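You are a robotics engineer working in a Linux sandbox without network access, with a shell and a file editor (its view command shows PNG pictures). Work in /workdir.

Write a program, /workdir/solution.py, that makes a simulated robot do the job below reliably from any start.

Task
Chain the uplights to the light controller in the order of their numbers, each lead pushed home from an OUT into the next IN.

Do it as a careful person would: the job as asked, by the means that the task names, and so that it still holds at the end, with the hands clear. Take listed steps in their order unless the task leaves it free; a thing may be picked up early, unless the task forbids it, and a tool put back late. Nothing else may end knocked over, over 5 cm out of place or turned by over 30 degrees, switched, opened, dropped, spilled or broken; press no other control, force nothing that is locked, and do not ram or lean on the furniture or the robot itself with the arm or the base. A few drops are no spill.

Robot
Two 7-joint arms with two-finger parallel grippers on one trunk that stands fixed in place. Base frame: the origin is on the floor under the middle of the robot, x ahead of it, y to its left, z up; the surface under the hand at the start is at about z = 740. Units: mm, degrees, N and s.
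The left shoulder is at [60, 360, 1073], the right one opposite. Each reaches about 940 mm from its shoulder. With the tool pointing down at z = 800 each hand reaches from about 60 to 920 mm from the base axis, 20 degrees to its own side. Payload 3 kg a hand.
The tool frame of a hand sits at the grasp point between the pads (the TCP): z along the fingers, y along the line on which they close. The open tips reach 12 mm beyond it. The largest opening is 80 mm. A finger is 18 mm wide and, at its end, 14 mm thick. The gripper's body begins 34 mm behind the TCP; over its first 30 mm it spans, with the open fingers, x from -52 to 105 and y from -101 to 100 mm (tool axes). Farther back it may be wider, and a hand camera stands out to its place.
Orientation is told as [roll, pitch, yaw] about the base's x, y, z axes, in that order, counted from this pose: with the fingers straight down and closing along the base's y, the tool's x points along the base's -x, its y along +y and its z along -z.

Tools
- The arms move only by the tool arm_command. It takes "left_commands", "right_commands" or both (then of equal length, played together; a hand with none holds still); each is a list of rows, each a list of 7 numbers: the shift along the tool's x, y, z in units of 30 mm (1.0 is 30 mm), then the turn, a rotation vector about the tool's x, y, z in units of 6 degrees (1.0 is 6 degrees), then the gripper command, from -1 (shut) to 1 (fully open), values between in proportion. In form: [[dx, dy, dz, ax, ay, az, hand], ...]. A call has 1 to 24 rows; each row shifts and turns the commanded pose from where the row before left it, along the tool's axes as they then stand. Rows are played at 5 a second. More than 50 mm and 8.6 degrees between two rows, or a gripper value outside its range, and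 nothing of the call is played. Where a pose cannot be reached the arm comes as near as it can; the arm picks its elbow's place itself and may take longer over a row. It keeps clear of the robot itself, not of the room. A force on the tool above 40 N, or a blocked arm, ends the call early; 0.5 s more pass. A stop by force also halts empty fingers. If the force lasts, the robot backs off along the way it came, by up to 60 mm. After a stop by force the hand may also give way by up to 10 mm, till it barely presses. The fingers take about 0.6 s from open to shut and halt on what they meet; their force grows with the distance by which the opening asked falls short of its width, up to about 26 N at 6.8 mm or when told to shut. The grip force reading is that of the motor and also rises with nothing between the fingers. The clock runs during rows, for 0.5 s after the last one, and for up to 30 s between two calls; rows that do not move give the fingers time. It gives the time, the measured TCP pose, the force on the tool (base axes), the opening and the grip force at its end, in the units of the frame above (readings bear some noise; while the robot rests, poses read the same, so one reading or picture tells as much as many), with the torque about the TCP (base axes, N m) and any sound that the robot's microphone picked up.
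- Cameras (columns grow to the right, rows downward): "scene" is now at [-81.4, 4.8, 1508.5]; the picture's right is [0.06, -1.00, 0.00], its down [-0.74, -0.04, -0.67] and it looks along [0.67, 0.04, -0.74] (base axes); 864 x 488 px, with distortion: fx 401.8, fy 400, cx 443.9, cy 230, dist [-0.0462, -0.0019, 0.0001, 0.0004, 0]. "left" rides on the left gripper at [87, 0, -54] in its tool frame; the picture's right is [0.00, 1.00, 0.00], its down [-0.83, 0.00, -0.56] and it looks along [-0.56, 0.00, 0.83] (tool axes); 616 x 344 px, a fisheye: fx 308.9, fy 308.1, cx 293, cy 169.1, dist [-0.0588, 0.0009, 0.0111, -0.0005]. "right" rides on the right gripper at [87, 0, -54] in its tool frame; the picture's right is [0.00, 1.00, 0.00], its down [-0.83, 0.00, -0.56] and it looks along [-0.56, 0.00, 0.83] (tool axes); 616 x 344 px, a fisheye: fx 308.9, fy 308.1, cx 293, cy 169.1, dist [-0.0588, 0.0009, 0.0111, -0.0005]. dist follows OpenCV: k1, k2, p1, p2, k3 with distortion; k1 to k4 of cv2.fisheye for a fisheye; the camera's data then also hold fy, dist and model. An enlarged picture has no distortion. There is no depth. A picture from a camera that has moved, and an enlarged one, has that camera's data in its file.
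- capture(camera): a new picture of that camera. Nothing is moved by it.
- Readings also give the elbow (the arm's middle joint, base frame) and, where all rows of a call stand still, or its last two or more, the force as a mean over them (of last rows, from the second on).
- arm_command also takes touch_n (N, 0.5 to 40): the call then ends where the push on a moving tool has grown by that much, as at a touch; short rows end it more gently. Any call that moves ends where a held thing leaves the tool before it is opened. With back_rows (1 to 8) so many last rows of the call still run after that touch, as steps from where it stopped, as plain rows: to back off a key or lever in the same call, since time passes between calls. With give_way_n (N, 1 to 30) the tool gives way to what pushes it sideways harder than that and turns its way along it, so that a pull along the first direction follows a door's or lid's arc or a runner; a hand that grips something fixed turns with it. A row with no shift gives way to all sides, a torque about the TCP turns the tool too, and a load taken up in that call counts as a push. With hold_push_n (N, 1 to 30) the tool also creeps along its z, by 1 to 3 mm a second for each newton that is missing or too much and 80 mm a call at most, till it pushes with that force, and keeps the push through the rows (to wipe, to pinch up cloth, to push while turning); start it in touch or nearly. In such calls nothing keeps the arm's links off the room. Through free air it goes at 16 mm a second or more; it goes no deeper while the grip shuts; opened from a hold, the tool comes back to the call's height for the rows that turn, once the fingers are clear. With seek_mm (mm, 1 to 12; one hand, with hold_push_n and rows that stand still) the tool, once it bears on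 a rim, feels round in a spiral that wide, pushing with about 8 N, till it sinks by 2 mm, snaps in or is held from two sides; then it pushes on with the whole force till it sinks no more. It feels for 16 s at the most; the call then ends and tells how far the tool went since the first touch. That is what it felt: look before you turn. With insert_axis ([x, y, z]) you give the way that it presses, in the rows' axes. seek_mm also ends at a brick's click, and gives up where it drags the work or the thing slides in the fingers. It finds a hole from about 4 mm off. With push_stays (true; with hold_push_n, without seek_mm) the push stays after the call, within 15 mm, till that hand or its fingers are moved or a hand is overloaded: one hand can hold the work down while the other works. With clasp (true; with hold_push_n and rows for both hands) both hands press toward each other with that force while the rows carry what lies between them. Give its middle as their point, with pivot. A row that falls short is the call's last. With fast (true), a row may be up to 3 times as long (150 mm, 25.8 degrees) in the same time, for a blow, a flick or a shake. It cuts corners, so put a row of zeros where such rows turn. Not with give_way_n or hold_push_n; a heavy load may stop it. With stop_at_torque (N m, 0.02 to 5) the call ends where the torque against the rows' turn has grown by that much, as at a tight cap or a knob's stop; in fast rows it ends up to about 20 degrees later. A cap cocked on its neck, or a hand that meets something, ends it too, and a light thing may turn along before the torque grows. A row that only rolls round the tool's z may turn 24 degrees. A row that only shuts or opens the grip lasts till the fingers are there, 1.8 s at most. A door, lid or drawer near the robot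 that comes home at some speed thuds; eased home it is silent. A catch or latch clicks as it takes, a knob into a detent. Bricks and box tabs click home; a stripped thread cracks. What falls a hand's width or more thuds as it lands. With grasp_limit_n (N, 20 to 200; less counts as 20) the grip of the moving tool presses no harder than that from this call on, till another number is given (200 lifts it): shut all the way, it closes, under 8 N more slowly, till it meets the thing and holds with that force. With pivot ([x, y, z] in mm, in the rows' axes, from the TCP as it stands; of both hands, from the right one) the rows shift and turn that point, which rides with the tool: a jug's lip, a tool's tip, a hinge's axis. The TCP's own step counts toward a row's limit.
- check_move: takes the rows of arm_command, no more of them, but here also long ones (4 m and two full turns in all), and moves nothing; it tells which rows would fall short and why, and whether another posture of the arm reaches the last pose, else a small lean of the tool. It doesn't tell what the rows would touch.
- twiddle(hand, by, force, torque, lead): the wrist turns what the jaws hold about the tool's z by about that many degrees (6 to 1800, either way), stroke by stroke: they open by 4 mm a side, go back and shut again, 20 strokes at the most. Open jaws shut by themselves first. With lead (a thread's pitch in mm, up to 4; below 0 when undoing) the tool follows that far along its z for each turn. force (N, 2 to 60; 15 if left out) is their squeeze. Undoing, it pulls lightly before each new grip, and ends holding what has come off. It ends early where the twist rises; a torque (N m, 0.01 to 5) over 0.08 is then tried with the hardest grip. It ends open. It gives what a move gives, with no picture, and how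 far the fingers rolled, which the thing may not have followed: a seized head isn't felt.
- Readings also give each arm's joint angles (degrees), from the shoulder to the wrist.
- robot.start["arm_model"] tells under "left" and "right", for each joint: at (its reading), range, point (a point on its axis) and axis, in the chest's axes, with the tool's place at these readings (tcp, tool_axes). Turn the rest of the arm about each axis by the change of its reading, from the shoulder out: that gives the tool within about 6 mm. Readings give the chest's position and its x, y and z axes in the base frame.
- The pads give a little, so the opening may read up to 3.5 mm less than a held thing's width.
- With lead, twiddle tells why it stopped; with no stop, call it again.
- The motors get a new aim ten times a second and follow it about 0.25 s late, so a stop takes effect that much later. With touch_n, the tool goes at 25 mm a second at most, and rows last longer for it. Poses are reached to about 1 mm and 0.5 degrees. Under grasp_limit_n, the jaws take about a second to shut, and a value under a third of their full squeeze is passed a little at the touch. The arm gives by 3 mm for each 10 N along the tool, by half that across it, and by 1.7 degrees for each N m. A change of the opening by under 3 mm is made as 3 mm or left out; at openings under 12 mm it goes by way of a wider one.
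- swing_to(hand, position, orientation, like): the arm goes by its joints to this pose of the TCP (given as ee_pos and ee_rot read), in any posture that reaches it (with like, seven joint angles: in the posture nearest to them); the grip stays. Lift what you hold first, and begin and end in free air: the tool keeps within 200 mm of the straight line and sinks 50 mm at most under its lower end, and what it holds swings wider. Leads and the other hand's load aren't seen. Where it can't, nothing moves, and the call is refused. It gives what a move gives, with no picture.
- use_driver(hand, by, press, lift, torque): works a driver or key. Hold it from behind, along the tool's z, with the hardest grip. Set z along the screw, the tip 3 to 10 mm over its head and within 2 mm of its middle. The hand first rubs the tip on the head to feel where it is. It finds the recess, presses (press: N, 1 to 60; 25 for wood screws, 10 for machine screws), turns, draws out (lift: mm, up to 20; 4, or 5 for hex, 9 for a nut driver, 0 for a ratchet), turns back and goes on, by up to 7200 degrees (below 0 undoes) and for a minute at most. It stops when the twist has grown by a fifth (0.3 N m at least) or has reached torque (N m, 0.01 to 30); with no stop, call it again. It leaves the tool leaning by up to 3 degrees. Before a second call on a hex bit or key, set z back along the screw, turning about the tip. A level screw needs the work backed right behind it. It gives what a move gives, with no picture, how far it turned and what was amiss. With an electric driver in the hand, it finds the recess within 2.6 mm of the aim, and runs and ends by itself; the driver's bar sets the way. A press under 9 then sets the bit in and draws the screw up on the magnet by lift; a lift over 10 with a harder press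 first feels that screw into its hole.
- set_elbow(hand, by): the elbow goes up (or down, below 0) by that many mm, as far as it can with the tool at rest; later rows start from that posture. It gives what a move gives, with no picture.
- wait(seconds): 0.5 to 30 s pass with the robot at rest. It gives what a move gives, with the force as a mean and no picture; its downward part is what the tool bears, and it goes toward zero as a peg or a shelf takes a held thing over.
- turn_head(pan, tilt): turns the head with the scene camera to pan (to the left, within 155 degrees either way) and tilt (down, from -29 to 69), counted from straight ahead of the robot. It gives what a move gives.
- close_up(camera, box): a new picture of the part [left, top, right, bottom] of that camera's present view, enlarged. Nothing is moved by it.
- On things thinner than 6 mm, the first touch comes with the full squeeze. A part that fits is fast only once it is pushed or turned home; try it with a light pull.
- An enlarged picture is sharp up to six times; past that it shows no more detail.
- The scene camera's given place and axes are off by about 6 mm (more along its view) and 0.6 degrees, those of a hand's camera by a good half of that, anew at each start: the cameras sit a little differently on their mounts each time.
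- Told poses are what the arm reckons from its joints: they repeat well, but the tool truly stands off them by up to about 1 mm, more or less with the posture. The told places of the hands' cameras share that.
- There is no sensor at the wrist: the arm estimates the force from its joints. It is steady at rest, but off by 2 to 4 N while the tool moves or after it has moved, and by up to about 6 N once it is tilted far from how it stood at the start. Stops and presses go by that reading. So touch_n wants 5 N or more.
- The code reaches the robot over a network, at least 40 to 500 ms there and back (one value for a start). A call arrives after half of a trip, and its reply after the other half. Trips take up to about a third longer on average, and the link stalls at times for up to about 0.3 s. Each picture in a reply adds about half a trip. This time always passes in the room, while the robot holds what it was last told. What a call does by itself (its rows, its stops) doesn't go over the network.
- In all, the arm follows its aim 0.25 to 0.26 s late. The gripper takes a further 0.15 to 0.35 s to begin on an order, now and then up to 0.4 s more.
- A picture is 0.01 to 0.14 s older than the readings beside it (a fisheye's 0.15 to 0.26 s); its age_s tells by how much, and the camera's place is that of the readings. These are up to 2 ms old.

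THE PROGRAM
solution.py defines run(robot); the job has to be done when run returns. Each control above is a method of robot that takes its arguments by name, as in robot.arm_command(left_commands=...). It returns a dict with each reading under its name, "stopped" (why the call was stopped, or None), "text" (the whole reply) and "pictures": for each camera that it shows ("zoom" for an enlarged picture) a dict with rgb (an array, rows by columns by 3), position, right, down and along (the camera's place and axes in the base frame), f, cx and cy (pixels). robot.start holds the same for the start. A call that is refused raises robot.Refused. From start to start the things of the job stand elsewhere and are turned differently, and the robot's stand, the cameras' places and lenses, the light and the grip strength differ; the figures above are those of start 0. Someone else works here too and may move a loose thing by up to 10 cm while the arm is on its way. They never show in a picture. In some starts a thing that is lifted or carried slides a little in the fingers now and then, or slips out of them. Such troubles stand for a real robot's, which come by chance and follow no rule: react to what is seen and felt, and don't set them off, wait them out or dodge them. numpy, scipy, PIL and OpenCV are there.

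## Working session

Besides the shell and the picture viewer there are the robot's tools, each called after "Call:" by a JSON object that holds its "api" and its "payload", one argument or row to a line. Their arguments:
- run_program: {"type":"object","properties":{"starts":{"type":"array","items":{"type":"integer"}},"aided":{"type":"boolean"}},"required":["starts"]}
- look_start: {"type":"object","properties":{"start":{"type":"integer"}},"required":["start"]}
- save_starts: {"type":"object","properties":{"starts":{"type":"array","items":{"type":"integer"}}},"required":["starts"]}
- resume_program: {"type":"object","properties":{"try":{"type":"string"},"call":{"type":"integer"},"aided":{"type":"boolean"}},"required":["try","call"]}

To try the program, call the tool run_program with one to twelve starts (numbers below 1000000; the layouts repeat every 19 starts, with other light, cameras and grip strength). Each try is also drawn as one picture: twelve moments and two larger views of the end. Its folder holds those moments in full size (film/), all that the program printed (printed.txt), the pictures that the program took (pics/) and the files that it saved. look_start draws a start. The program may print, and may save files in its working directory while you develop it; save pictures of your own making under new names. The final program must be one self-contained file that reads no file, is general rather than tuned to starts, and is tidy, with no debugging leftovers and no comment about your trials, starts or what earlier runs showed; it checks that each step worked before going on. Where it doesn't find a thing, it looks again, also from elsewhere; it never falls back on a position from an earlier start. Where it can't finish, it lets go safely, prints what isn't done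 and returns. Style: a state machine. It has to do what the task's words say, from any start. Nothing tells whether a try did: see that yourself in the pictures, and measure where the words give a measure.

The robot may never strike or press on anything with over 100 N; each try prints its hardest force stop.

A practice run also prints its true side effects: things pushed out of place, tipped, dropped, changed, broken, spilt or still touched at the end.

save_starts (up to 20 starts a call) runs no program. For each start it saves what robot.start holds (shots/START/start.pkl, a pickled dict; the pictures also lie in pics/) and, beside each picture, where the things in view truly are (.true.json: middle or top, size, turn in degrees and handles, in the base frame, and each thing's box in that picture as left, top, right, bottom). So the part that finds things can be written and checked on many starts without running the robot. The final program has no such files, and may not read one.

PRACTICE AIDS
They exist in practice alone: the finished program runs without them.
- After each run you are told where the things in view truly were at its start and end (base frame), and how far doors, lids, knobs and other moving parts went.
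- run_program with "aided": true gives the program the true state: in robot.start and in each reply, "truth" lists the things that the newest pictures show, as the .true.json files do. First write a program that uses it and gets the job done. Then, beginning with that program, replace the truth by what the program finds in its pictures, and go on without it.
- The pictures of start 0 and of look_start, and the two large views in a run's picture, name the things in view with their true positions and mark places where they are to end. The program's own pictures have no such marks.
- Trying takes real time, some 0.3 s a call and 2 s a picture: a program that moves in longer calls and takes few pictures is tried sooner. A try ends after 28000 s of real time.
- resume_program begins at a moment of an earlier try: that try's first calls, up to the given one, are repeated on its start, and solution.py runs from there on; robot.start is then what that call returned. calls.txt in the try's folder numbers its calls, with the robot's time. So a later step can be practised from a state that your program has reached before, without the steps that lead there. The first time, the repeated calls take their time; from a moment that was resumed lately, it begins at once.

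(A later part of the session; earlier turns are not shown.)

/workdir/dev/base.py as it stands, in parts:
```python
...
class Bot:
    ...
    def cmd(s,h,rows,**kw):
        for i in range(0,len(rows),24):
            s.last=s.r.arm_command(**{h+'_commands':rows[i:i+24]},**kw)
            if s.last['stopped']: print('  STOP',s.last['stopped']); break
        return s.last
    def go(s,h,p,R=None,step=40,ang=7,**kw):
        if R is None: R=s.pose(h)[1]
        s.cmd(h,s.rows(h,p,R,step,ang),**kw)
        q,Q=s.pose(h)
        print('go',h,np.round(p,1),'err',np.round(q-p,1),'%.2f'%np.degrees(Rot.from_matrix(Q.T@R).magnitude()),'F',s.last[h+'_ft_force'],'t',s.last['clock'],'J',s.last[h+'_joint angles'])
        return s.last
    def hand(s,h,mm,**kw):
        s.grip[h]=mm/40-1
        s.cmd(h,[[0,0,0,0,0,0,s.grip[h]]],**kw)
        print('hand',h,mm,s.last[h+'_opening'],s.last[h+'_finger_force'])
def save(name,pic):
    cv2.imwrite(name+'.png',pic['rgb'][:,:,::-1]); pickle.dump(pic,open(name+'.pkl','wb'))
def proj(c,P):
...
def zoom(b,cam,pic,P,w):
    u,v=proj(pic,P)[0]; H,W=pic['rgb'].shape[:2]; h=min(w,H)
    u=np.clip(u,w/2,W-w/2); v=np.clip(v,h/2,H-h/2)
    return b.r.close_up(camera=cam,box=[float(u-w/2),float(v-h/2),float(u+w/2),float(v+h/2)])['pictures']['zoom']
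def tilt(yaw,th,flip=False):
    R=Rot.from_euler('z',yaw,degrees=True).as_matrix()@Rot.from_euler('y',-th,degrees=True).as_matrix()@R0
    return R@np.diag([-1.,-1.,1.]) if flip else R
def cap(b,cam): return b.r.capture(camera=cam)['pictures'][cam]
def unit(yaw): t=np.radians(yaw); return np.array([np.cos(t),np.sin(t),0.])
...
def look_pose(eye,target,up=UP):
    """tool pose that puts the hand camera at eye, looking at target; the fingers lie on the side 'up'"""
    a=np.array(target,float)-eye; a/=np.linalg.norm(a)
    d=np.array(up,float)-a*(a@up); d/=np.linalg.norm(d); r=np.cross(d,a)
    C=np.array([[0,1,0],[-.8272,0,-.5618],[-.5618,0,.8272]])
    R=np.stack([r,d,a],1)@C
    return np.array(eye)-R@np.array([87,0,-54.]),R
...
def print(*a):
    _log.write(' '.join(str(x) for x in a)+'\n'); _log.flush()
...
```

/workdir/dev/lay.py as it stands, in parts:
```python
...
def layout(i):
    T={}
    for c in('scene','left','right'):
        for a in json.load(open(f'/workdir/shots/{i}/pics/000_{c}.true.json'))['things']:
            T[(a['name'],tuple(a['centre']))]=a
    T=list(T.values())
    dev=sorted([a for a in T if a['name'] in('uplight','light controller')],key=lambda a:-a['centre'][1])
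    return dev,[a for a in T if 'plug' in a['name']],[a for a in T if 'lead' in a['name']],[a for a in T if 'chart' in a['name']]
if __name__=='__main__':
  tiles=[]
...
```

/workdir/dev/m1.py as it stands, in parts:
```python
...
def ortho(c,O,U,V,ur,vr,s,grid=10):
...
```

View /workdir/v/a.png

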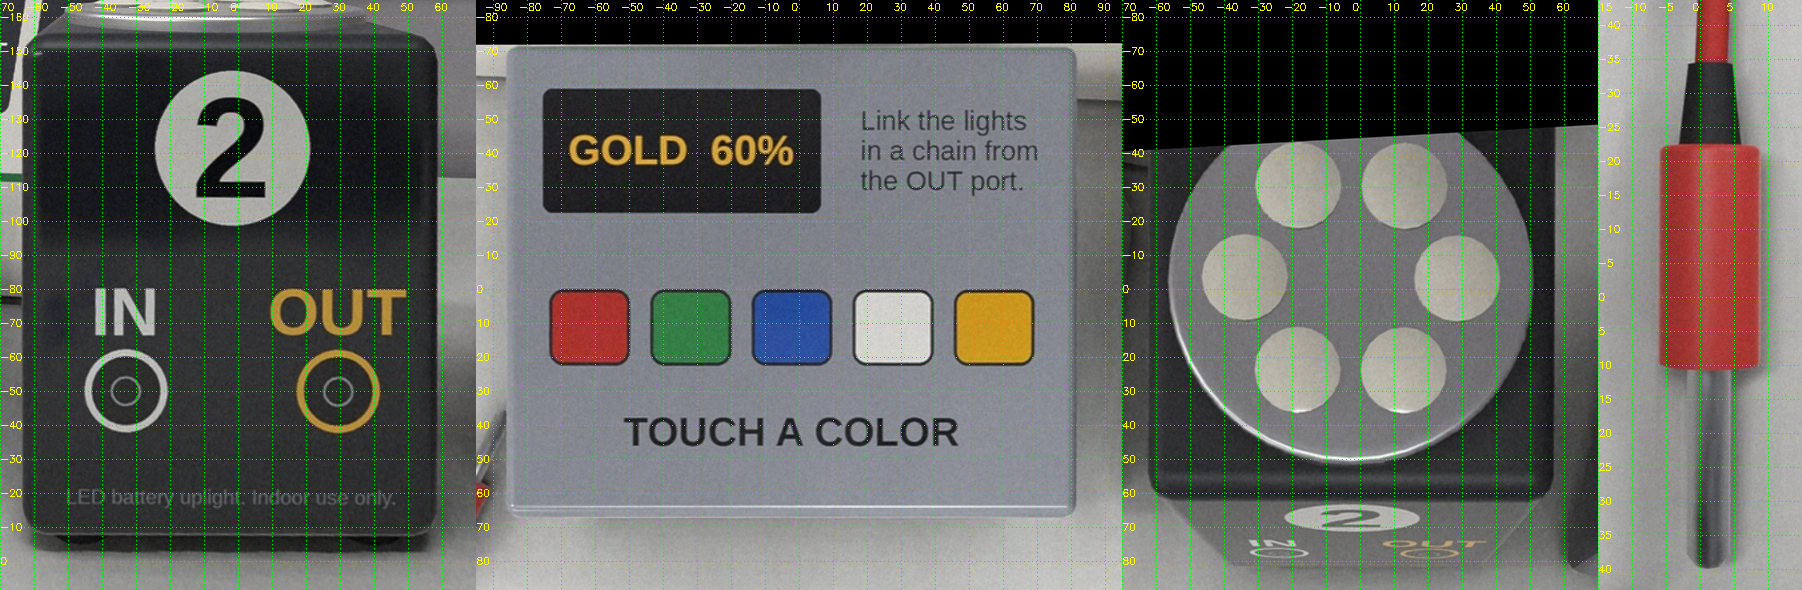

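```bash
cd /workdir; cat > dev/m3.py <<'EOF'
__name__='x'
exec(open('dev/m1.py').read())
import builtins; print=builtins.print
from scipy.optimize import least_squares
from scipy.ndimage import map_coordinates, gaussian_filter1d
L=lambda n:pickle.load(open(f'runs/008_start0/{n}.pkl','rb'))
pics=[L('c%d'%i) for i in range(14)]
for c in pics: c['g']=cv2.GaussianBlur(c['rgb'].max(2).astype(np.float32),(0,0),.8)
def fix(c,e,d=np.zeros(3)):
    R=c['tool'][1]; Q=Rot.from_rotvec(R@np.radians(e[3:6])).as_matrix(); o=dict(c)
    o['position']=c['position']+R@e[:3]+d
    for k in('right','down','along'): o[k]=Q@c[k]
    return o
A=np.linspace(0,2*np.pi,36,endpoint=False)
def circ(c,r,pol,top=False):
    N=np.stack([np.cos(A),np.sin(A),0*A] if top else [0*A,np.cos(A),np.sin(A)],1); return np.array(c)+r*N,pol*N
def rect(cx,cy,z,hx,hy,pol):
    P=[];N=[]
    for s in(-1,1):
        for t in np.linspace(-.7,.7,7):
            P+=[[cx+s*hx,cy+t*hy,z],[cx+t*hx,cy+s*hy,z]];N+=[[s*pol,0,0],[0,s*pol,0]]
    return np.array(P,float),np.array(N,float)
G=dict(ux=653.,uy=86.,uyaw=7.,sp=31.3,sz=50.,ro=12.1,ri=10.1,lz=121.5,lr=22.8,ly=0.,ledx=60.,ledz=159.,ledR=31.3,ledr=12.6,
       cx=662.,cy=292.,cyaw=0.,csy=-45.,csz=50.,csr=12.,bx=58.,bs=30.,bhx=11.3,bhy=12.,tz=90.,dx=110.,dy=32.,dhx=18.3,dhy=41.)
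K=list(G)
def model(g,i):
    if i<6:
        m=[]
        if i<5:
            for s in(1,-1): m+=[circ([0,s*g['sp'],g['sz']],g['ro'],-1),circ([0,s*g['sp'],g['sz']],g['ri'],1)]
        m+=[circ([0,g['ly'],g['lz']],g['lr'],-1)]
        if i in(3,4,5):
            for a in np.radians(np.arange(30,390,60)): m+=[circ([g['ledx']+g['ledR']*np.cos(a),g['ledR']*np.sin(a),g['ledz']],g['ledr'],-1,True)]
        o=[g['ux'],g['uy'],740]; yaw=g['uyaw']
    else:
        m=[]
        if i<10: m+=[circ([0,g['csy'],g['csz']],g['csr'],1)]
        if i>6:
            for k in range(-2,3): m+=[rect(g['bx'],k*g['bs'],g['tz'],g['bhx'],g['bhy'],1)]
            m+=[rect(g['dx'],g['dy'],g['tz'],g['dhx'],g['dhy'],1)]
        o=[g['cx'],g['cy'],740]; yaw=g['cyaw']
    R=Rot.from_euler('z',yaw,degrees=True).as_matrix()
    return np.vstack([a for a,b in m])@R.T+o,np.vstack([b for a,b in m])@R.T
def measure(c,P,N,w):
    ts=np.linspace(-w,w,41); q=proj(c,(P[:,None]+ts[:,None]*N[:,None]).reshape(-1,3)).reshape(len(P),41,2)
    v=map_coordinates(c['g'],[q[...,1],q[...,0]],order=1,cval=np.nan); d=np.gradient(v,axis=1)
    ok=np.isfinite(d).all(1); d=np.nan_to_num(d); d=gaussian_filter1d(d,1,axis=1); k=d.argmax(1); ok&=(k>0)&(k<40)&(d.max(1)*40/2/w>8)
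    k=np.clip(k,1,39); i=np.arange(len(P)); a,b,e=d[i,k-1],d[i,k],d[i,k+1]; t=ts[k]+(ts[1]-ts[0])*.5*(a-e)/(a-2*b+e-1e-9)
    return t,ok
x=np.r_[np.zeros(6),[G[k] for k in K],np.zeros(33)]
def un(x): return x[:6],dict(zip(K,x[6:6+len(K)])),x[6+len(K):].reshape(-1,3)
for w in(4,3,2,1.2,1):
    e,g,D=un(x); obs=[]
    for i in range(11):
        c=fix(pics[i],e,D[i]); P,N=model(g,i); t,ok=measure(c,P,N,w)
        q=proj(c,P+t[:,None]*N); T=np.cross(N,[1,0,0]); 
        fn=np.where((np.abs(N[:,2])<1e-9)[:,None]&(P[:,2:]>828.)&((i>5)|(P[:,2:]>890)),[[0,0,1.]],[unit(g['uyaw'] if i<6 else g['cyaw'])])
        T=np.cross(N,fn); tq=proj(c,P+.1*T)-proj(c,P); nq=tq[:,::-1]*[1,-1]; nq/=np.linalg.norm(nq,axis=1)[:,None]+1e-12
        obs.append((q,nq,ok))
    def res(x,split=False):
        e,g,D=un(x); r=[]
        for i,(q,nq,ok) in enumerate(obs):
            r.append((((proj(fix(pics[i],e,D[i]),model(g,i)[0])-q)*nq).sum(1))[ok])
        if split: return r
        return np.concatenate(r+[e[:3]/3,e[3:]/.35,D.ravel()/.3])
    x=least_squares(res,x,loss='soft_l1',f_scale=.5,max_nfev=15).x
    print(w,[round(float(np.median(abs(r))),2) for r in res(x,True)],[len(r) for r in res(x,True)])
e,g,D=un(x); print(e.round(2)); print({k:round(float(v),2) for k,v in g.items()}); print(D.round(2).tolist())
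t=-26
cv2.imwrite('v/a.png',np.hstack([ortho(fix(pics[i],e),[577,227,747.5],unit(t+90),unit(t),(-15,15),(-42,42),10,2) for i in(11,12,13)]))
EOF
python3 dev/m3.py
```

```text
4 [0.18, 0.24, 0.1, 0.16, 0.23, 0.36, 0.33, 0.27, 0.21, 0.11, 0.06] [180, 177, 180, 272, 255, 195, 36, 151, 204, 183, 168]
3 [0.08, 0.09, 0.06, 0.1, 0.1, 0.13, 0.11, 0.2, 0.17, 0.12, 0.11] [180, 180, 180, 331, 396, 242, 36, 202, 204, 204, 168]
2 [0.1, 0.11, 0.09, 0.12, 0.1, 0.14, 0.1, 0.19, 0.17, 0.16, 0.13] [180, 180, 180, 337, 396, 246, 36, 203, 204, 204, 168]
1.2 [0.13, 0.12, 0.1, 0.13, 0.13, 0.13, 0.08, 0.21, 0.15, 0.21, 0.23] [180, 180, 180, 340, 396, 245, 36, 203, 204, 204, 168]
1 [0.12, 0.13, 0.11, 0.14, 0.14, 0.15, 0.09, 0.22, 0.14, 0.22, 0.25] [180, 180, 180, 341, 394, 247, 36, 204, 204, 204, 168]
[-0.45 -1.57  1.97  0.11  0.25  0.08]
{'ux': 651.52, 'uy': 84.87, 'uyaw': 6.72, 'sp': 30.84, 'sz': 49.56, 'ro': 12.08, 'ri': 9.96, 'lz': 120.28, 'lr': 22.51, 'ly': -0.11, 'ledx': 62.16, 'ledz': 159.28, 'ledR': 30.8, 'ledr': 12.36, 'cx': 662.84, 'cy': 289.78, 'cyaw': -0.05, 'csy': -44.64, 'csz': 49.89, 'csr': 11.92, 'bx': 55.79, 'bs': 29.59, 'bhx': 11.26, 'bhy': 11.91, 'tz': 89.54, 'dx': 107.34, 'dy': 32.17, 'dhx': 18.09, 'dhy': 40.69}
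[[0.16, 0.56, 0.43], [-0.83, 0.22, -0.27], [-0.61, 0.06, -0.15], [0.47, -0.65, 0.22], [0.03, -0.05, 0.19], [0.01, -0.29, -0.9], [0.03, -0.14, 0.02], [-0.0, -0.04, -0.32], [-0.09, 0.18, -0.31], [0.49, 0.71, 0.19], [-0.11, -0.19, 0.27]]
```

View /workdir/v/a.png

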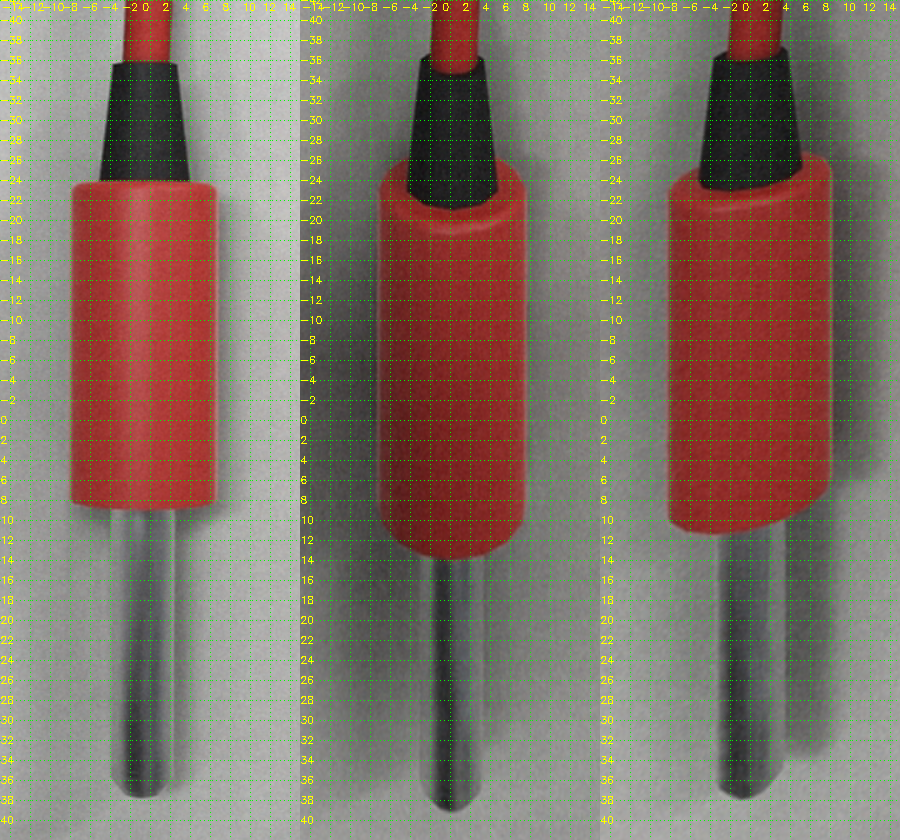

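```bash
cd /workdir
mkdir -p src; cat > src/p1_vision.py <<'EOF'
"""Chain the uplights to the light controller with the three leads.

Units are mm, degrees and N. The frame of a device has its origin on the table under the middle of
its front face, x into the device and z up. A plug is told by the front of its barrel and by the
direction of its pin.
"""
import itertools

import cv2
import numpy as np
from scipy.ndimage import gaussian_filter1d, map_coordinates
from scipy.optimize import least_squares
from scipy.spatial.transform import Rotation

TABLE = 740.0
UP = np.array([0.0, 0.0, 1.0])
HANDS = ("left", "right")
SIDE = {"left": 1.0, "right": -1.0}

# The things of the job.
SOCKET_HEIGHT = 50.0
SIZE = {"uplight": (125.0, 125.0, 159.0), "controller": (140.0, 170.0, 90.0)}
PORTS = {"uplight": {"IN": 31.0, "OUT": -31.0}, "controller": {"OUT": -44.8}}
LABEL_HEIGHT, LABEL_RADIUS = 120.7, 22.6
PIN, BARREL, BOOT, BARREL_RADIUS, CORD_RADIUS = 30.0, 32.0, 12.0, 7.25, 2.5
HUES = {"red": 0.0, "yellow": 48.0, "blue": 222.0}


# ---------------------------------------------------------------- geometry

def turn(axis, degrees):
    return Rotation.from_rotvec(np.radians(degrees) * np.asarray(axis, float)).as_matrix()


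def heading(yaw):
    return np.array([np.cos(np.radians(yaw)), np.sin(np.radians(yaw)), 0.0])


def yaw_of(vector):
    return float(np.degrees(np.arctan2(vector[1], vector[0])))


def wrap(degrees):
    return (degrees + 180.0) % 360.0 - 180.0


def unit(vector):
    return vector / np.linalg.norm(vector, axis=-1, keepdims=True)


def length(vector):
    return float(np.linalg.norm(vector))


# ---------------------------------------------------------------- pictures

class View:
    """A picture with its camera. For a hand's camera, tool is the hand's pose as it was taken."""

    def __init__(self, picture, tool=None, mount=None):
        self.picture, self.tool = picture, tool
        self.rgb = picture["rgb"].astype(np.float32)
        self.bright = cv2.GaussianBlur(self.rgb.max(axis=2), (0, 0), 0.8)
        self.focal = np.array([picture["f"], picture.get("fy", picture["f"])])
        self.centre = np.array([picture["cx"], picture["cy"]])
        self.remount(np.zeros(6) if mount is None else mount)

    def remount(self, mount):
        """Corrects the told camera by a shift and a turn in the tool's axes."""
        self.eye = np.array(self.picture["position"], float)
        self.axes = np.array([self.picture[key] for key in ("right", "down", "along")], float)
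        if self.tool is not None:
            self.eye = self.eye + self.tool[1] @ mount[:3]
            self.axes = self.axes @ turn(self.tool[1] @ mount[3:], 1.0).T

    def project(self, points):
        local = (np.asarray(points, float) - self.eye) @ self.axes.T
        across = np.hypot(local[..., 0], local[..., 1]) + 1e-9
        model, k = self.picture.get("model"), self.picture.get("dist")
        if model == "fisheye":
            t = np.arctan2(across, local[..., 2])
            radius = t * np.polyval([k[3], k[2], k[1], k[0], 1.0], t * t)
        else:
            radius = across / np.maximum(local[..., 2], 1e-3)
            if model == "radial":
                radius = radius * np.polyval([k[1], k[0], 1.0], np.minimum(radius, 1.6) ** 2)
        return local[..., :2] * (radius / across)[..., None] * self.focal + self.centre

    def shows(self, points, border=0.0):
        pixels, (height, width) = self.project(points), self.bright.shape
        return np.all((pixels >= border) & (pixels <= [width - 1 - border, height - 1 - border]), -1)

    def flat(self, points):
        """The colours at a grid of points, smoothed to the grid's pitch."""
        pixels = np.clip(self.project(points), -1e4, 1e4).astype(np.float32)
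        row, column = pixels.shape[0] // 2, pixels.shape[1] // 2
        pitch = min(length(pixels[row, column + 1] - pixels[row, column]), 6.0)
        rgb = cv2.GaussianBlur(self.rgb, (0, 0), 0.4 * pitch) if pitch > 1.3 else self.rgb
        return cv2.remap(rgb, pixels[..., 0], pixels[..., 1], cv2.INTER_LINEAR,
                         borderMode=cv2.BORDER_REPLICATE)


def level_grid(x_range, y_range, z, pitch):
    x, y = np.meshgrid(np.arange(*x_range, pitch), np.arange(*y_range, pitch), indexing="ij")
    return np.stack([x, y, np.full_like(x, z, dtype=float)], axis=-1)


def match(image, template):
    """Normalised correlation, indexed by the template's middle; flat regions score nothing."""
    template = (template - template.mean(axis=(0, 1))).astype(np.float32)
    rows, columns = template.shape[:2]
    product = cv2.filter2D(image, -1, template) if template.ndim == 2 else sum(
        cv2.filter2D(image[..., i], -1, template[..., i]) for i in range(3))
    spread = cv2.blur(image * image, (columns, rows)) - cv2.blur(image, (columns, rows)) ** 2
    spread = np.maximum(spread.reshape(*product.shape, -1).sum(axis=-1), 0.0) + 30.0
    return product / (np.sqrt(spread * rows * columns) * length(template))


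def likeness(a, b):
    a, b = a - a.mean(), b - b.mean()
    return float((a * b).sum() / (length(a) * length(b) + 1e-6))


# ---------------------------------------------------------------- devices

class Device:
    def __init__(self, kind, origin, yaw, score=0.0):
        self.kind, self.origin, self.yaw, self.score = kind, np.array(origin, float), yaw, score
        self.number = 0

    def __str__(self):
        return "uplight %d" % self.number if self.kind == "uplight" else "the controller"

    @property
    def inward(self):
        return heading(self.yaw)

    @property
    def middle(self):
        depth, _, height = SIZE[self.kind]
        return self.world([depth / 2, 0.0, height / 2])

    def world(self, points):
        return np.asarray(points, float) @ turn(UP, self.yaw).T + self.origin

    def socket(self, port):
        return self.world([0.0, PORTS[self.kind][port], SOCKET_HEIGHT])

    def moved(self, change):
        other = Device(self.kind, self.origin + change[:3], self.yaw + change[3], self.score)
        other.number = self.number
        return other

    def distance(self, points):
        """Distance of points from the case, below 0 inside it."""
        beyond = np.abs((points - self.middle) @ turn(UP, self.yaw)) - np.array(SIZE[self.kind]) / 2
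        return np.linalg.norm(np.maximum(beyond, 0.0), axis=-1) + np.minimum(beyond.max(axis=-1), 0.0)

    def face(self, view, y_range, z_range, pitch):
        """The front face's brightness as one sees it from the front."""
        y, z = np.meshgrid(np.arange(*y_range, -pitch), np.arange(*z_range, -pitch))
        return view.flat(self.world(np.stack([0 * y, y, z], axis=-1))).max(axis=2), y, z


LEDS = [np.array([62.5, 0.0, 159.0]) + 30.9 * heading(angle) for angle in range(30, 360, 60)]
BUTTONS = [(np.array([56.0, 29.7 * (2 - i), 90.0]), (11.3, 11.9), colour) for i, colour in enumerate(
    [(170, 45, 40), (45, 130, 65), (40, 75, 165), (210, 210, 205), (205, 150, 30)])]
DISPLAY = (np.array([107.5, 32.3, 90.0]), (18.1, 40.8), (35, 33, 35))


def top_template(kind, yaw, pitch):
    """What the top of a device looks like from above, round its middle."""
    reach = pitch * round((54.0 if kind == "uplight" else 62.0) / pitch)
    span = (-reach, reach + pitch / 2)
    local = level_grid(span, span, 0.0, pitch) @ turn(UP, yaw) + [SIZE[kind][0] / 2, 0.0, 0.0]
    if kind == "uplight":
        image = np.where(np.hypot(local[..., 0] - 62.5, local[..., 1]) < 53.0, 135.0, 45.0)
        for led in LEDS:
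            image[np.linalg.norm((local - led)[..., :2], axis=-1) < 12.4] = 195.0
    else:
        image = np.full(local.shape, (128.0, 132.0, 143.0))
        for middle, half, colour in BUTTONS + [DISPLAY]:
            image[np.all(np.abs(local - middle)[..., :2] < half, axis=-1)] = colour
    return cv2.GaussianBlur(image.astype(np.float32), (0, 0), 0.8)


def face_template(kind, y, z):
    """The brightness of the rings, the label and the socket on a front face."""
    image = np.zeros(y.shape, np.float32)
    for offset in PORTS[kind].values():
        radius = np.hypot(y - offset, z - SOCKET_HEIGHT)
        image += (np.abs(radius - 11.0) < 1.3) if kind == "uplight" else (radius > 12.0)
    if kind == "uplight":
        radius = np.hypot(y, z - LABEL_HEIGHT)
        image += np.where(radius < 13.0, 0.5, radius < LABEL_RADIUS)
    return cv2.GaussianBlur(image, (0, 0), 1.0)


def face_score(view, device):
    span = ((56.0, -57.0), (148.0, 30.0)) if device.kind == "uplight" else ((-20.0, -70.0), (66.0, 28.0))
    image, y, z = device.face(view, *span, 2.0)
    return likeness(image, face_template(device.kind, y, z))


def find_devices(view, kind, x_range=(480.0, 1100.0), y_range=(-680.0, 680.0), count=3):
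    """Devices of one kind whose top the view shows, best first."""
    pitch, (depth, _, height) = 2.5, SIZE[kind]
    grid = level_grid(x_range, y_range, TABLE + height, pitch)
    image = view.flat(grid)
    image = image.mean(axis=2) if kind == "uplight" else image
    yaws = np.arange(-30.0, 30.0, 7.5) if kind == "uplight" else np.arange(-50.0, 51.0, 5.0)
    scores = np.stack([match(image, top_template(kind, yaw, pitch)) for yaw in yaws])
    best = np.where(view.shows(grid, 5.0), scores.max(axis=0), -1.0)
    found = []
    for _ in range(count + 2):
        at = np.unravel_index(best.argmax(), best.shape)
        if best[at] < 0.45:
            break
        foot, yaw = grid[at] - height * UP, yaws[scores[:, at[0], at[1]].argmax()]
        turns = np.arange(-60.0, 61.0, 2.0) if kind == "uplight" else [yaw]
        choices = [Device(kind, foot - depth / 2 * heading(angle), angle) for angle in turns]
        faces = [face_score(view, choice) for choice in choices]
        device = choices[int(np.argmax(faces))]
        device.score = float(best[at]) + max(faces)
        if max(faces) > 0.3:
            found.append(device)
        best[np.linalg.norm(grid - grid[at], axis=-1) < 90.0] = -1.0
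    return sorted(found, key=lambda device: -device.score)[:count]


DIGITS = {
    1: [[(-8, 8), (1, 13), (1, -13)], [(-8, -12.5), (9, -12.5)]],
    2: [[(-7.5, 7), (-5, 11.5), (0, 13), (5, 11.5), (7.5, 7), (5, 1.5), (-5, -6.5), (-8, -12.5), (8.5, -12.5)]],
    3: [[(-7.5, 8), (-4, 12), (1, 13), (6, 11), (7, 6), (4, 1.5), (-2, 0.5), (5, -1), (8, -6),
         (6, -11), (0, -13), (-5, -11.5), (-8, -7)]],
}


def digit_scores(view, device):
    """How much the label of an uplight looks like each number."""
    image, _, _ = device.face(view, (22.0, -22.5), (LABEL_HEIGHT + 24.0, LABEL_HEIGHT - 24.5), 1.0)
    scores = {}
    for number, strokes in DIGITS.items():
        drawn = np.full((4 * 35, 4 * 27), 255, np.uint8)
        lines = [np.int32([(54 + 4 * x, 70 - 4 * z) for x, z in stroke]) for stroke in strokes]
        cv2.polylines(drawn, lines, False, 0, 20)
        template = cv2.GaussianBlur(cv2.resize(drawn, (27, 35), interpolation=cv2.INTER_AREA), (0, 0), 1.0)
        scores[number] = float(cv2.matchTemplate(image, np.float32(template), cv2.TM_CCOEFF_NORMED).max())
    return scores


# ---------------------------------------------------------------- plugs on the table

def colourfulness(rgb, colour):
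    """From 0 to 1: how surely each pixel has a lead's colour. The picture is white-balanced."""
    hue, saturation, value = cv2.split(cv2.cvtColor(np.float32(rgb), cv2.COLOR_RGB2HSV))
    chroma = saturation * value / (value + 12.0)
    near = np.clip((26.0 - np.abs(wrap(hue - HUES[colour]))) / 8.0, 0.0, 1.0)
    return near * np.clip((chroma - 0.15) / 0.35, 0.0, 1.0)


def balanced(rgb):
    """The picture with its prevailing light grey made neutral."""
    pixels = rgb.reshape(-1, 3)[::7]
    high, low = pixels.max(axis=1), pixels.min(axis=1)
    grey = pixels[(high - low < 0.3 * high) & (high >= np.median(high))]
    tint = np.median(grey / grey.mean(axis=1, keepdims=True), axis=0) if len(grey) > 50 else np.ones(3)
    return np.float32(rgb / tint)


class Plug:
    def __init__(self, colour, front, axis, score=0.0):
        self.colour, self.front, self.axis, self.score = colour, np.array(front, float), axis, score

    @property
    def yaw(self):
        return yaw_of(self.axis)

    @property
    def middle(self):
        return self.at(-BARREL / 2)

    @property
    def tail(self):
        return self.at(-BARREL - BOOT)

    def at(self, along):
        return self.front + np.multiply.outer(along, self.axis)


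def barrel_filter(yaw, pitch):
    """Weights that answer to a barrel with bare table beside and before it."""
    span = (-pitch * round(30.0 / pitch), pitch * (round(30.0 / pitch) + 0.5))
    along, across, _ = np.abs(np.moveaxis(level_grid(span, span, 0.0, pitch) @ turn(UP, yaw), -1, 0))
    core = (along < 15.0) & (across < 6.5)
    flank = (along < 15.0) & (across > 10.0) & (across < 16.0)
    ends = (along > 20.0) & (along < 26.0) & (across < 8.0)
    return np.float32(core / core.sum() - 0.7 * flank / flank.sum() - 0.5 * ends / ends.sum())


def hidden(view, points, devices):
    """Which of the points lie in a device or behind one."""
    mask = np.zeros(points.shape[:-1], bool)
    for device in devices:
        frame, half = turn(UP, device.yaw), np.array(SIZE[device.kind]) / 2
        start, ray = (view.eye - device.middle) @ frame, (points - view.eye) @ frame + 1e-9
        near, far = (-half - start) / ray, (half - start) / ray
        enter, leave = np.minimum(near, far).max(axis=-1), np.maximum(near, far).min(axis=-1)
        mask |= (enter < leave) & (enter < 1.0) & (leave > 0.0)
    return mask


def find_plugs(view, colour, x_range, y_range, devices, pitch=1.5, height=BARREL_RADIUS):
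    """Plugs of one colour that lie in this part of the table, best first."""
    grid = level_grid(x_range, y_range, TABLE + height, pitch)
    image = balanced(view.flat(grid))
    seen = view.shows(grid) & ~hidden(view, grid, devices)
    colours = colourfulness(image, colour) * seen
    yaws = np.arange(0.0, 180.0, 7.5)
    scores = np.stack([cv2.filter2D(colours, -1, barrel_filter(yaw, pitch)) for yaw in yaws])
    best, found = scores.max(axis=0), []
    for _ in range(4):
        at = np.unravel_index(best.argmax(), best.shape)
        if best[at] < 0.4:
            break
        axis = heading(yaws[scores[:, at[0], at[1]].argmax()])

        def mean(layer, stretch):
            cells = (grid[at] + np.outer(stretch, axis) - grid[0, 0])[:, :2] / pitch
            return float(map_coordinates(layer, cells.T, order=1, mode="nearest").mean())

        shade = image.max(axis=2) / np.median(image.max(axis=2))
        boot, cord = np.arange(20.0, 27.0), np.arange(31.0, 44.0)
        forward = mean(shade, boot) - mean(shade, -boot) + mean(colours, -cord) - mean(colours, cord)
        axis = axis if forward > 0 else -axis
        found.append(Plug(colour, grid[at] + BARREL / 2 * axis, axis, float(best[at])))
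        best[np.linalg.norm(grid - grid[at], axis=-1) < 14.0] = -1.0
        best[np.linalg.norm(np.cross(grid - grid[at], axis), axis=-1)
             + 0.2 * np.abs((grid - grid[at]) @ axis) < 11.0] = -1.0
    return found
EOF
cat > dev/t1.py <<'EOF'
import sys,pickle,time; sys.path.insert(0,'dev')
exec(open('src/p1_vision.py').read())
from lay import layout
out={}
for i in range(19):
    s=pickle.load(open(f'shots/{i}/start.pkl','rb')); v=View(s['pictures']['scene']); t=time.time()
    dev,pl,_,_=layout(i)
    D=sorted(find_devices(v,'controller',count=1)+find_devices(v,'uplight'),key=lambda d:-d.middle[1])
    line=''; o=[]
    for d in D:
        m=[a for a in dev if np.hypot(*(np.array(a['centre'])-d.middle)[:2])<50]
        sc=digit_scores(v,d) if d.kind=='uplight' else {0:0,-1:0}
        k=sorted(sc,key=lambda n:-sc[n])
        line+=' %s%d(%.2f/%.2f) %.1f'%(d.kind[0],k[0],sc[k[0]],sc[k[1]],d.score)+(' e%d,%d,%d|'%(*(d.middle-m[0]['centre'])[:2],d.yaw-m[0]['yaw']-90) if m else ' |')
    P=[p for c in HUES for p in find_plugs(v,c,(330,950),(-650,680),D)]
    l2=''
    for p in P:
        m=[a for a in pl if np.hypot(*(np.array(a['centre'])-p.at(-7))[:2])<35 and a['name'].startswith(p.colour)]
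        l2+=' %s%.2f'%(p.colour[0],p.score)+(':%d,%d'%(np.hypot(*(np.array(m[0]['centre'])-p.at(-7))[:2]),wrap(p.yaw-m[0]['yaw']-90)) if m else ':FALSE%s'%p.front[:2].round())
    print(i,line,'\n    ',l2,'%.1fs'%(time.time()-t))
EOF
python3 dev/t1.py
```

```text
0  c0(0.00/0.00) 1.9 e3,-12,0| u2(0.93/0.71) 1.6 e0,-12,1| u1(0.94/0.58) 1.6 e-3,-12,2| u3(0.95/0.72) 1.6 e-3,-14,-2| 
      r0.97:12,3 r0.94:13,3 y0.93:12,1 y0.83:13,1 b0.96:12,0 b0.93:11,0 7.0s
1  c0(0.00/0.00) 1.8 e-4,-10,-1| u2(0.96/0.72) 1.6 e-8,-9,0| u1(0.94/0.58) 1.6 e-7,-10,0| u3(0.96/0.72) 1.5 e-10,-9,-1| 
      r0.95:10,-2 r0.91:13,-2 r0.40:10,57 y0.92:9,0 y0.90:10,1 y0.69:FALSE[ 402. -129.] y0.61:FALSE[ 403. -329.] b0.94:10,0 b0.93:9,0 6.9s
2  c0(0.00/0.00) 1.9 | u2(0.96/0.72) 1.6 | u1(0.94/0.59) 1.6 | u3(0.95/0.73) 1.5 e-9,6,0| 
      r0.95:2,3 r0.94:3,2 r0.71:FALSE[445. 108.] r0.65:FALSE[443. 206.] y0.85:4,2 y0.85:6,2 b0.92:3,0 b0.92:5,0 6.9s
3  c0(0.00/0.00) 1.8 | u2(0.94/0.71) 1.6 | u1(0.95/0.55) 1.7 | u3(0.93/0.71) 1.6 e6,-8,-1| 
      r0.94:10,1 r0.93:10,0 y0.90:9,-1 y0.86:11,-1 b0.93:10,4 b0.91:10,4 6.3s
4  c0(0.00/0.00) 1.5 e-26,-18,-1| u2(0.92/0.73) 1.5 e-29,-14,1| u1(0.94/0.56) 1.5 e-27,-9,1| u3(0.92/0.63) 1.4 e-35,-3,0| 
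      r0.94:20,-3 r0.93:19,4 y0.85:21,-4 y0.84:18,-4 b0.93:17,-1 b0.93:20,-1 6.3s
5  c0(0.00/0.00) 1.9 e-13,-1,1| u2(0.89/0.68) 1.6 e-17,2,2| u1(0.90/0.55) 1.6 | u3(0.89/0.71) 1.6 e-19,9,1| 
      r0.89:4,0 r0.89:7,0 r0.60:FALSE[393. 196.] r0.59:FALSE[394. 267.] y0.86:8,-1 y0.85:9,1 b0.93:9,0 b0.90:6,0 b0.63:FALSE[ 393. -108.] b0.63:FALSE[392.  18.] 7.2s
6  c0(0.00/0.00) 1.8 | u2(0.95/0.72) 1.7 e6,14,-1| u1(0.93/0.60) 1.7 e3,10,-1| u3(0.94/0.73) 1.5 e3,7,-1| 
      r0.94:16,-1 r0.93:22,-1 r0.53:FALSE[410. 516.] r0.52:FALSE[379. 309.] y0.88:13,2 y0.85:9,-4 y0.40:FALSE[431. -58.] b0.94:15,-1 b0.93:10,-1 b0.49:FALSE[397.  67.] b0.49:FALSE[413.  90.] 7.2s
7  c0(0.00/0.00) 1.8 e-11,8,2| u2(0.94/0.73) 1.5 e-11,9,2| u1(0.93/0.58) 1.6 e-10,12,1| u3(0.93/0.69) 1.7 e-10,16,2| 
      r0.95:8,2 r0.95:7,2 r0.61:FALSE[355. 158.] r0.57:FALSE[353. 358.] y0.82:12,-3 y0.81:11,-3 b0.96:10,0 b0.94:9,0 6.8s
8  c0(0.00/0.00) 1.7 e10,-4,2| u2(0.94/0.72) 1.7 e7,-5,0| u1(0.93/0.58) 1.7 | u3(0.94/0.72) 1.6 | 
      r0.93:8,3 r0.92:11,-2 r0.68:FALSE[452. 249.] r0.60:FALSE[460. 375.] y0.93:11,-2 y0.89:13,-2 y0.63:FALSE[ 450. -238.] y0.58:FALSE[ 451. -227.] b0.90:11,-3 b0.89:10,4 6.8s
9  c0(0.00/0.00) 1.8 e-2,0,1| u2(0.97/0.76) 1.5 e-6,1,2| u1(0.96/0.56) 1.6 e-3,3,1| u3(0.95/0.73) 1.5 e-2,3,2| 
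      r0.96:2,1 r0.95:0,1 y0.91:4,2 y0.89:3,2 b0.96:3,0 b0.96:2,0 6.3s
10  c0(0.00/0.00) 1.9 e-3,1,0| u2(0.93/0.73) 1.6 e-7,4,1| u1(0.94/0.56) 1.7 e-5,3,0| u3(0.94/0.69) 1.6 e-7,6,1| 
      r0.97:1,2 r0.95:3,3 r0.59:FALSE[400. 373.] r0.56:FALSE[406. 218.] y0.93:3,0 y0.84:4,0 b0.91:2,0 b0.90:3,0 6.8s
11  c0(0.00/0.00) 1.7 | u2(0.96/0.74) 1.6 | u1(0.96/0.56) 1.6 | u3(0.96/0.71) 1.6 | 
      r0.96:9,3 r0.95:8,-3 r0.54:FALSE[455. 105.] r0.52:FALSE[456. 306.] y0.83:11,3 y0.77:14,3 b0.94:8,0 b0.94:8,0 6.9s
12  c0(0.00/0.00) 1.8 e13,11,-1| u2(0.95/0.74) 1.7 e9,10,1| u1(0.95/0.57) 1.7 | u3(0.94/0.69) 1.6 e3,8,0| 
      r0.92:19,0 r0.89:17,0 r0.68:FALSE[453. 226.] r0.61:FALSE[463. 363.] y0.83:13,2 y0.82:10,2 y0.61:FALSE[ 465. -220.] y0.56:FALSE[ 465. -224.] b0.92:16,-5 b0.92:14,-5 7.0s
13  c0(0.00/0.00) 1.7 | u2(0.97/0.75) 1.7 | u3(0.28/0.23) 0.9 | 
      r0.95:16,0 r0.94:13,0 r0.56:FALSE[414. 299.] r0.55:FALSE[416. 491.] y0.95:4,-5 y0.95:9,-4 y0.66:FALSE[330.   5.] y0.60:FALSE[803.  22.] b0.97:6,-1 b0.96:10,-1 7.0s
14  c0(0.00/0.00) 1.8 e2,8,-1| u2(0.93/0.71) 1.7 e-1,6,0| u1(0.93/0.57) 1.6 e-5,7,1| u3(0.94/0.68) 1.5 e-3,8,1| 
      r0.94:8,1 r0.91:9,1 y0.89:7,0 y0.86:8,0 b0.91:7,-3 b0.89:9,-3 6.3s
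15  c0(0.00/0.00) 1.8 | u2(0.95/0.75) 1.6 | u1(0.94/0.57) 1.5 e-24,0,1| u1(0.36/0.34) 1.0 | 
      r0.95:11,0 r0.92:13,0 r0.54:FALSE[446. 259.] r0.52:FALSE[445. 267.] y0.95:13,-1 y0.90:16,1 y0.44:FALSE[ 869. -276.] y0.42:FALSE[ 865. -284.] b0.94:14,0 b0.93:12,4 b0.59:FALSE[441.  24.] b0.58:FALSE[441.  26.] 7.2s
16  c0(0.00/0.00) 1.8 e16,25,0| u2(0.90/0.72) 1.7 e16,21,1| u1(0.91/0.59) 1.7 e14,20,2| u3(0.90/0.69) 1.7 e13,19,2| 
      r0.93:28,3 r0.93:24,3 r0.59:FALSE[414. 319.] r0.58:FALSE[416. 274.] y0.91:22,-2 y0.80:22,-2 b0.89:25,1 b0.89:24,1 7.0s
17  c0(0.00/0.00) 1.8 e8,21,0| u2(0.96/0.71) 1.6 e5,21,1| u1(0.95/0.56) 1.6 | u3(0.92/0.69) 1.6 | 
      r0.91:24,2 r0.90:24,2 r0.43:FALSE[476. 277.] y0.88:21,0 y0.88:25,7 y0.67:FALSE[ 465. -197.] y0.63:FALSE[ 463. -269.] b0.92:22,0 b0.92:22,0 7.1s
18  c0(0.00/0.00) 1.9 e8,-1,0| u2(0.95/0.74) 1.6 e3,0,2| u1(0.95/0.61) 1.6 e4,-1,0| u1(0.17/0.09) 1.0 | 
      r0.94:10,0 r0.93:10,0 r0.58:FALSE[354. 298.] r0.57:FALSE[358. 395.] y0.95:9,1 y0.91:8,1 y0.45:FALSE[ 748. -243.] y0.41:FALSE[ 529. -301.] b0.95:9,1 b0.94:9,1 7.5s
```

```bash
cd /workdir; cat > dev/t2.py <<'EOF'
import sys,pickle,time,os; sys.path.insert(0,'dev')
exec(open('src/p1_vision.py').read())
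from lay import layout
if not os.path.exists('dev/layouts.pkl'):
  out={}
  for i in range(19):
    s=pickle.load(open(f'shots/{i}/start.pkl','rb')); v=View(s['pictures']['scene'])
    dev,pl,_,_=layout(i)
    D=[d for d in sorted(find_devices(v,'controller',count=1)+find_devices(v,'uplight'),key=lambda d:-d.middle[1]) if d.score>1.3]
    P=[p for c in HUES for p in find_plugs(v,c,(330,950),(-650,680),D)[:2]]
    offs=[np.array(a['centre'])-p.at(-7) for p in P for a in pl if np.hypot(*(np.array(a['centre'])-p.at(-7))[:2])<35 and a['name'].startswith(p.colour)]
    off=np.mean(offs,0)*[1,1,0]
    T=[('uplight' if a['name']=='uplight' else 'controller',np.array([*a['centre'][:2],740])-heading(a['yaw']+90)*a['size'][1]/2,a['yaw']+90) for a in dev]
    for d in D:
        if not any(length(t[1]-d.origin)<60 for t in T): T.append((d.kind,d.origin+off,d.yaw))
    T.sort(key=lambda t:-t[1][1])
    out[i]=(T,[(a['name'].split()[0],np.array(a['centre'])+7*heading(a['yaw']+90),a['yaw']+90) for a in pl])
  pickle.dump(out,open('dev/layouts.pkl','wb'))
LAY=pickle.load(open('dev/layouts.pkl','rb'))
def box(x,y,z,s=6):
    g=np.stack(np.meshgrid(*[np.linspace(a,b,max(2,int((b-a)/s)+1)) for a,b in(x,y,z)],indexing='ij'),-1).reshape(-1,3)
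    return g[(np.isclose(g,[x[0],y[0],z[0]])|np.isclose(g,[x[1],y[1],z[1]])).any(1)]
H=np.vstack([box((-24,24),(-101,101),(-125,-35)),box((-52,-28),(-21,21),(-84,-48)),box((80,105),(-13,13),(-80,-56)),box((-44,44),(-44,44),(-260,-108),12)])
R0=np.diag([-1.,1,-1])
def pose(front,axis,th,roll,D=29.5):
    R=turn(axis,roll)@turn(UP,yaw_of(axis))@turn([0,1,0],-th)@R0
    return front-D*axis+turn(axis,roll)@UP*9,R
if __name__=='__main__':
  for i,(T,P) in LAY.items():
    if len(T)<4: print(i,'incomplete'); continue
    D=[Device(*t) for t in T]; line=''
    for k,port in((0,'OUT'),(2,'IN'),(2,'OUT'),(1,'IN'),(1,'OUT'),(3,'IN')):
        res=[]
        for roll in sorted(range(-45,46,3),key=abs):
            p,R=pose(D[k].socket(port),D[k].inward,28,roll); W=H@R.T+p
            c=min([d.distance(W).min() for d in D if d is not D[k]]+[W[:,2].min()-740]); res.append((c,roll))
        ok=[r for r in res if r[0]>=7]; b=ok[0] if ok else max(res)
        line+=' %4d@%3d'%b if b[1] or b[0]<7 else '    .    '
    line+='  | pick:'
    for c,f,y in sorted(P,key=lambda p:(list(HUES).index(p[0])*2%3,-p[1][1])):
        p,R=pose(f,heading(y),28,0); W=H@R.T+p; line+=' %s%d'%(c[0],min(d.distance(W).min() for d in D))
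    print('%2d'%i,line)
EOF
python3 dev/t2.py
```

```text
 0     7@ -6    .        9@-24    .        .        .      | pick: r20 r56 b125 b30 y47 y41
 1     .        7@ 27    .        .        7@-21    8@  6  | pick: r21 r36 b102 b102 y152 y203
 2     8@-30    0@ 15    8@-39    .        .        .      | pick: r113 r164 b111 b9 y6 y19
 3     7@-15    .        .        .        .        8@ 36  | pick: r102 r87 b99 b100 y101 y70
 4     .        .        .        5@  0    2@-42    7@ 27  | pick: r140 r73 b103 b117 y5 y150
 5    10@-21    0@ 42    1@ -3    .        .        .      | pick: r183 r55 b139 b74 y57 y86
 6     7@-39    .        .        .        .      -10@ 45  | pick: r186 r177 b101 b113 y105 y101
 7    10@-18    .        .        .        7@-15   10@ 33  | pick: r181 r150 b52 b58 y-17 y127
 8     .        .        .        .        .        8@ 39  | pick: r168 r91 b75 b106 y141 y101
 9     .        3@ 42    0@-12    .        .        .      | pick: r80 r97 b117 b80 y55 y95
10     .        8@ 39    .        .        .        .      | pick: r116 r189 b79 b122 y144 y72
11     .        7@ 36    .        .        .        8@ 39  | pick: r148 r189 b86 b118 y81 y84
12     .        5@ 39    .        .        .        .      | pick: r153 r106 b88 b89 y95 y175
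13 incomplete
14     .        .        7@ -6    .        .        .      | pick: r33 r47 b81 b100 y87 y105
15     .        .        .        7@  9   -1@ -3   -1@ 45  | pick: r141 r66 b120 b116 y87 y60
16     .        .        .        .        8@-39    .      | pick: r111 r128 b107 b92 y122 y83
17     .        .       11@-27    .        .        .      | pick: r128 r98 b128 b35 y96 y113
18     .        7@  6    .        .        7@-18    8@ 27  | pick: r149 r73 b98 b77 y145 y92
```

```bash
cd /workdir; cat > dev/e5.py <<'EOF'
def run(robot):
    b=Bot(robot)
    b.go('right',[430,-420,1080],tilt(0,0))
    b.hand('left',14)
    # views of the left hand from the right hand's camera
    P=np.array([520,60,1000.]); b.go('left',P,tilt(90,0))
    T=P+[0,0,70]
    e,Q=look_pose(T+[0,-380,0],T); b.go('right',e,Q); b.cmd('right',[[0]*6+[1]]*2)
    for k,yaw in enumerate((90,0,-90)):
        b.go('left',P,tilt(yaw,0)); b.cmd('left',[[0]*6+[b.grip['left']]]*2)
        c=cap(b,'right'); z=zoom(b,'right',c,T,210); z['tool']=b.pose('left'); save('h%d'%k,z)
    b.go('right',[430,-420,1080],tilt(0,0))
    # support of the hand against the table
    for th,roll,P in((28,0,[560,520]),(0,0,[560,520]),(28,35,[560,520]),(28,-35,[560,490]),(28,50,[560,520]),(28,-50,[560,490]),(0,60,[560,520])):
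        R=Rot.from_euler('x',roll,degrees=True).as_matrix()@tilt(0,th)
        h=740+max(16,100*np.sin(np.radians(abs(roll)))-20*np.cos(np.radians(roll)))
        b.go('left',[*P,900],R); b.go('left',[*P,h+6],R)
        p,Q=b.pose('left')
        r=b.cmd('left',[[*(Q.T@-UP*1/30),0,0,0,b.grip['left']]]*24,touch_n=6)
        print('SUPPORT',th,roll,np.round(b.pose('left')[0][2]-740,1),r['left_ft_force'],r['left_ft_torque'],r['left_ee_rot'])
        b.go('left',[*P,900],R)
    b.last=robot.turn_head(pan=-40,tilt=35); save('s0',cap(b,'scene'))
EOF
cat dev/base.py dev/e5.py > solution.py
```

```text
(no output)
```

Call:
{"api": "run_program", "payload": {
  "starts": [0],
  "aided": true
}}

```text
start 0: the program ran to its end; ended at 93 s after 48 calls; force stops 0; side effects: none; picture: runs/009_start0/film.png
truly, at the start (base frame, mm): red lead middle [510.0, 377.0, 743.0]; red plug middle [670.0, 415.0, 747.0], turned -116.0 degrees; red plug middle [577.0, 227.0, 747.0], turned -116.0 degrees; blue lead middle [432.0, -5.0, 743.0]; blue plug middle [507.0, 141.0, 747.0], turned -67.0 degrees; blue plug middle [589.0, -52.0, 747.0], turned -67.0 degrees; yellow lead middle [487.0, -342.0, 743.0]; yellow plug middle [567.0, -198.0, 747.0], turned -69.0 degrees; yellow plug middle [644.0, -393.0, 747.0], turned -69.0 degrees; uplight middle [691.0, -236.0, 819.0], turned -84.0 degrees; uplight middle [713.0, 92.0, 819.0], turned -83.0 degrees; uplight middle [718.0, -78.0, 819.0], turned -96.0 degrees; light controller middle [732.0, 290.0, 785.0], turned -90.0 degrees
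truly, at the end (base frame, mm): red lead middle [510.0, 377.0, 743.0]; red plug middle [670.0, 415.0, 747.0], turned -116.0 degrees; red plug middle [577.0, 227.0, 747.0], turned -116.0 degrees; blue lead middle [432.0, -5.0, 743.0]; blue plug middle [507.0, 141.0, 747.0], turned -67.0 degrees; blue plug middle [589.0, -52.0, 747.0], turned -67.0 degrees; yellow lead middle [487.0, -342.0, 743.0]; yellow plug middle [567.0, -198.0, 747.0], turned -69.0 degrees; yellow plug middle [644.0, -393.0, 747.0], turned -69.0 degrees; light controller middle [732.0, 290.0, 785.0], turned -90.0 degrees; uplight middle [691.0, -236.0, 819.0], turned -84.0 degrees; wiring chart middle [923.0, 302.0, 873.0], turned -92.0 degrees
```

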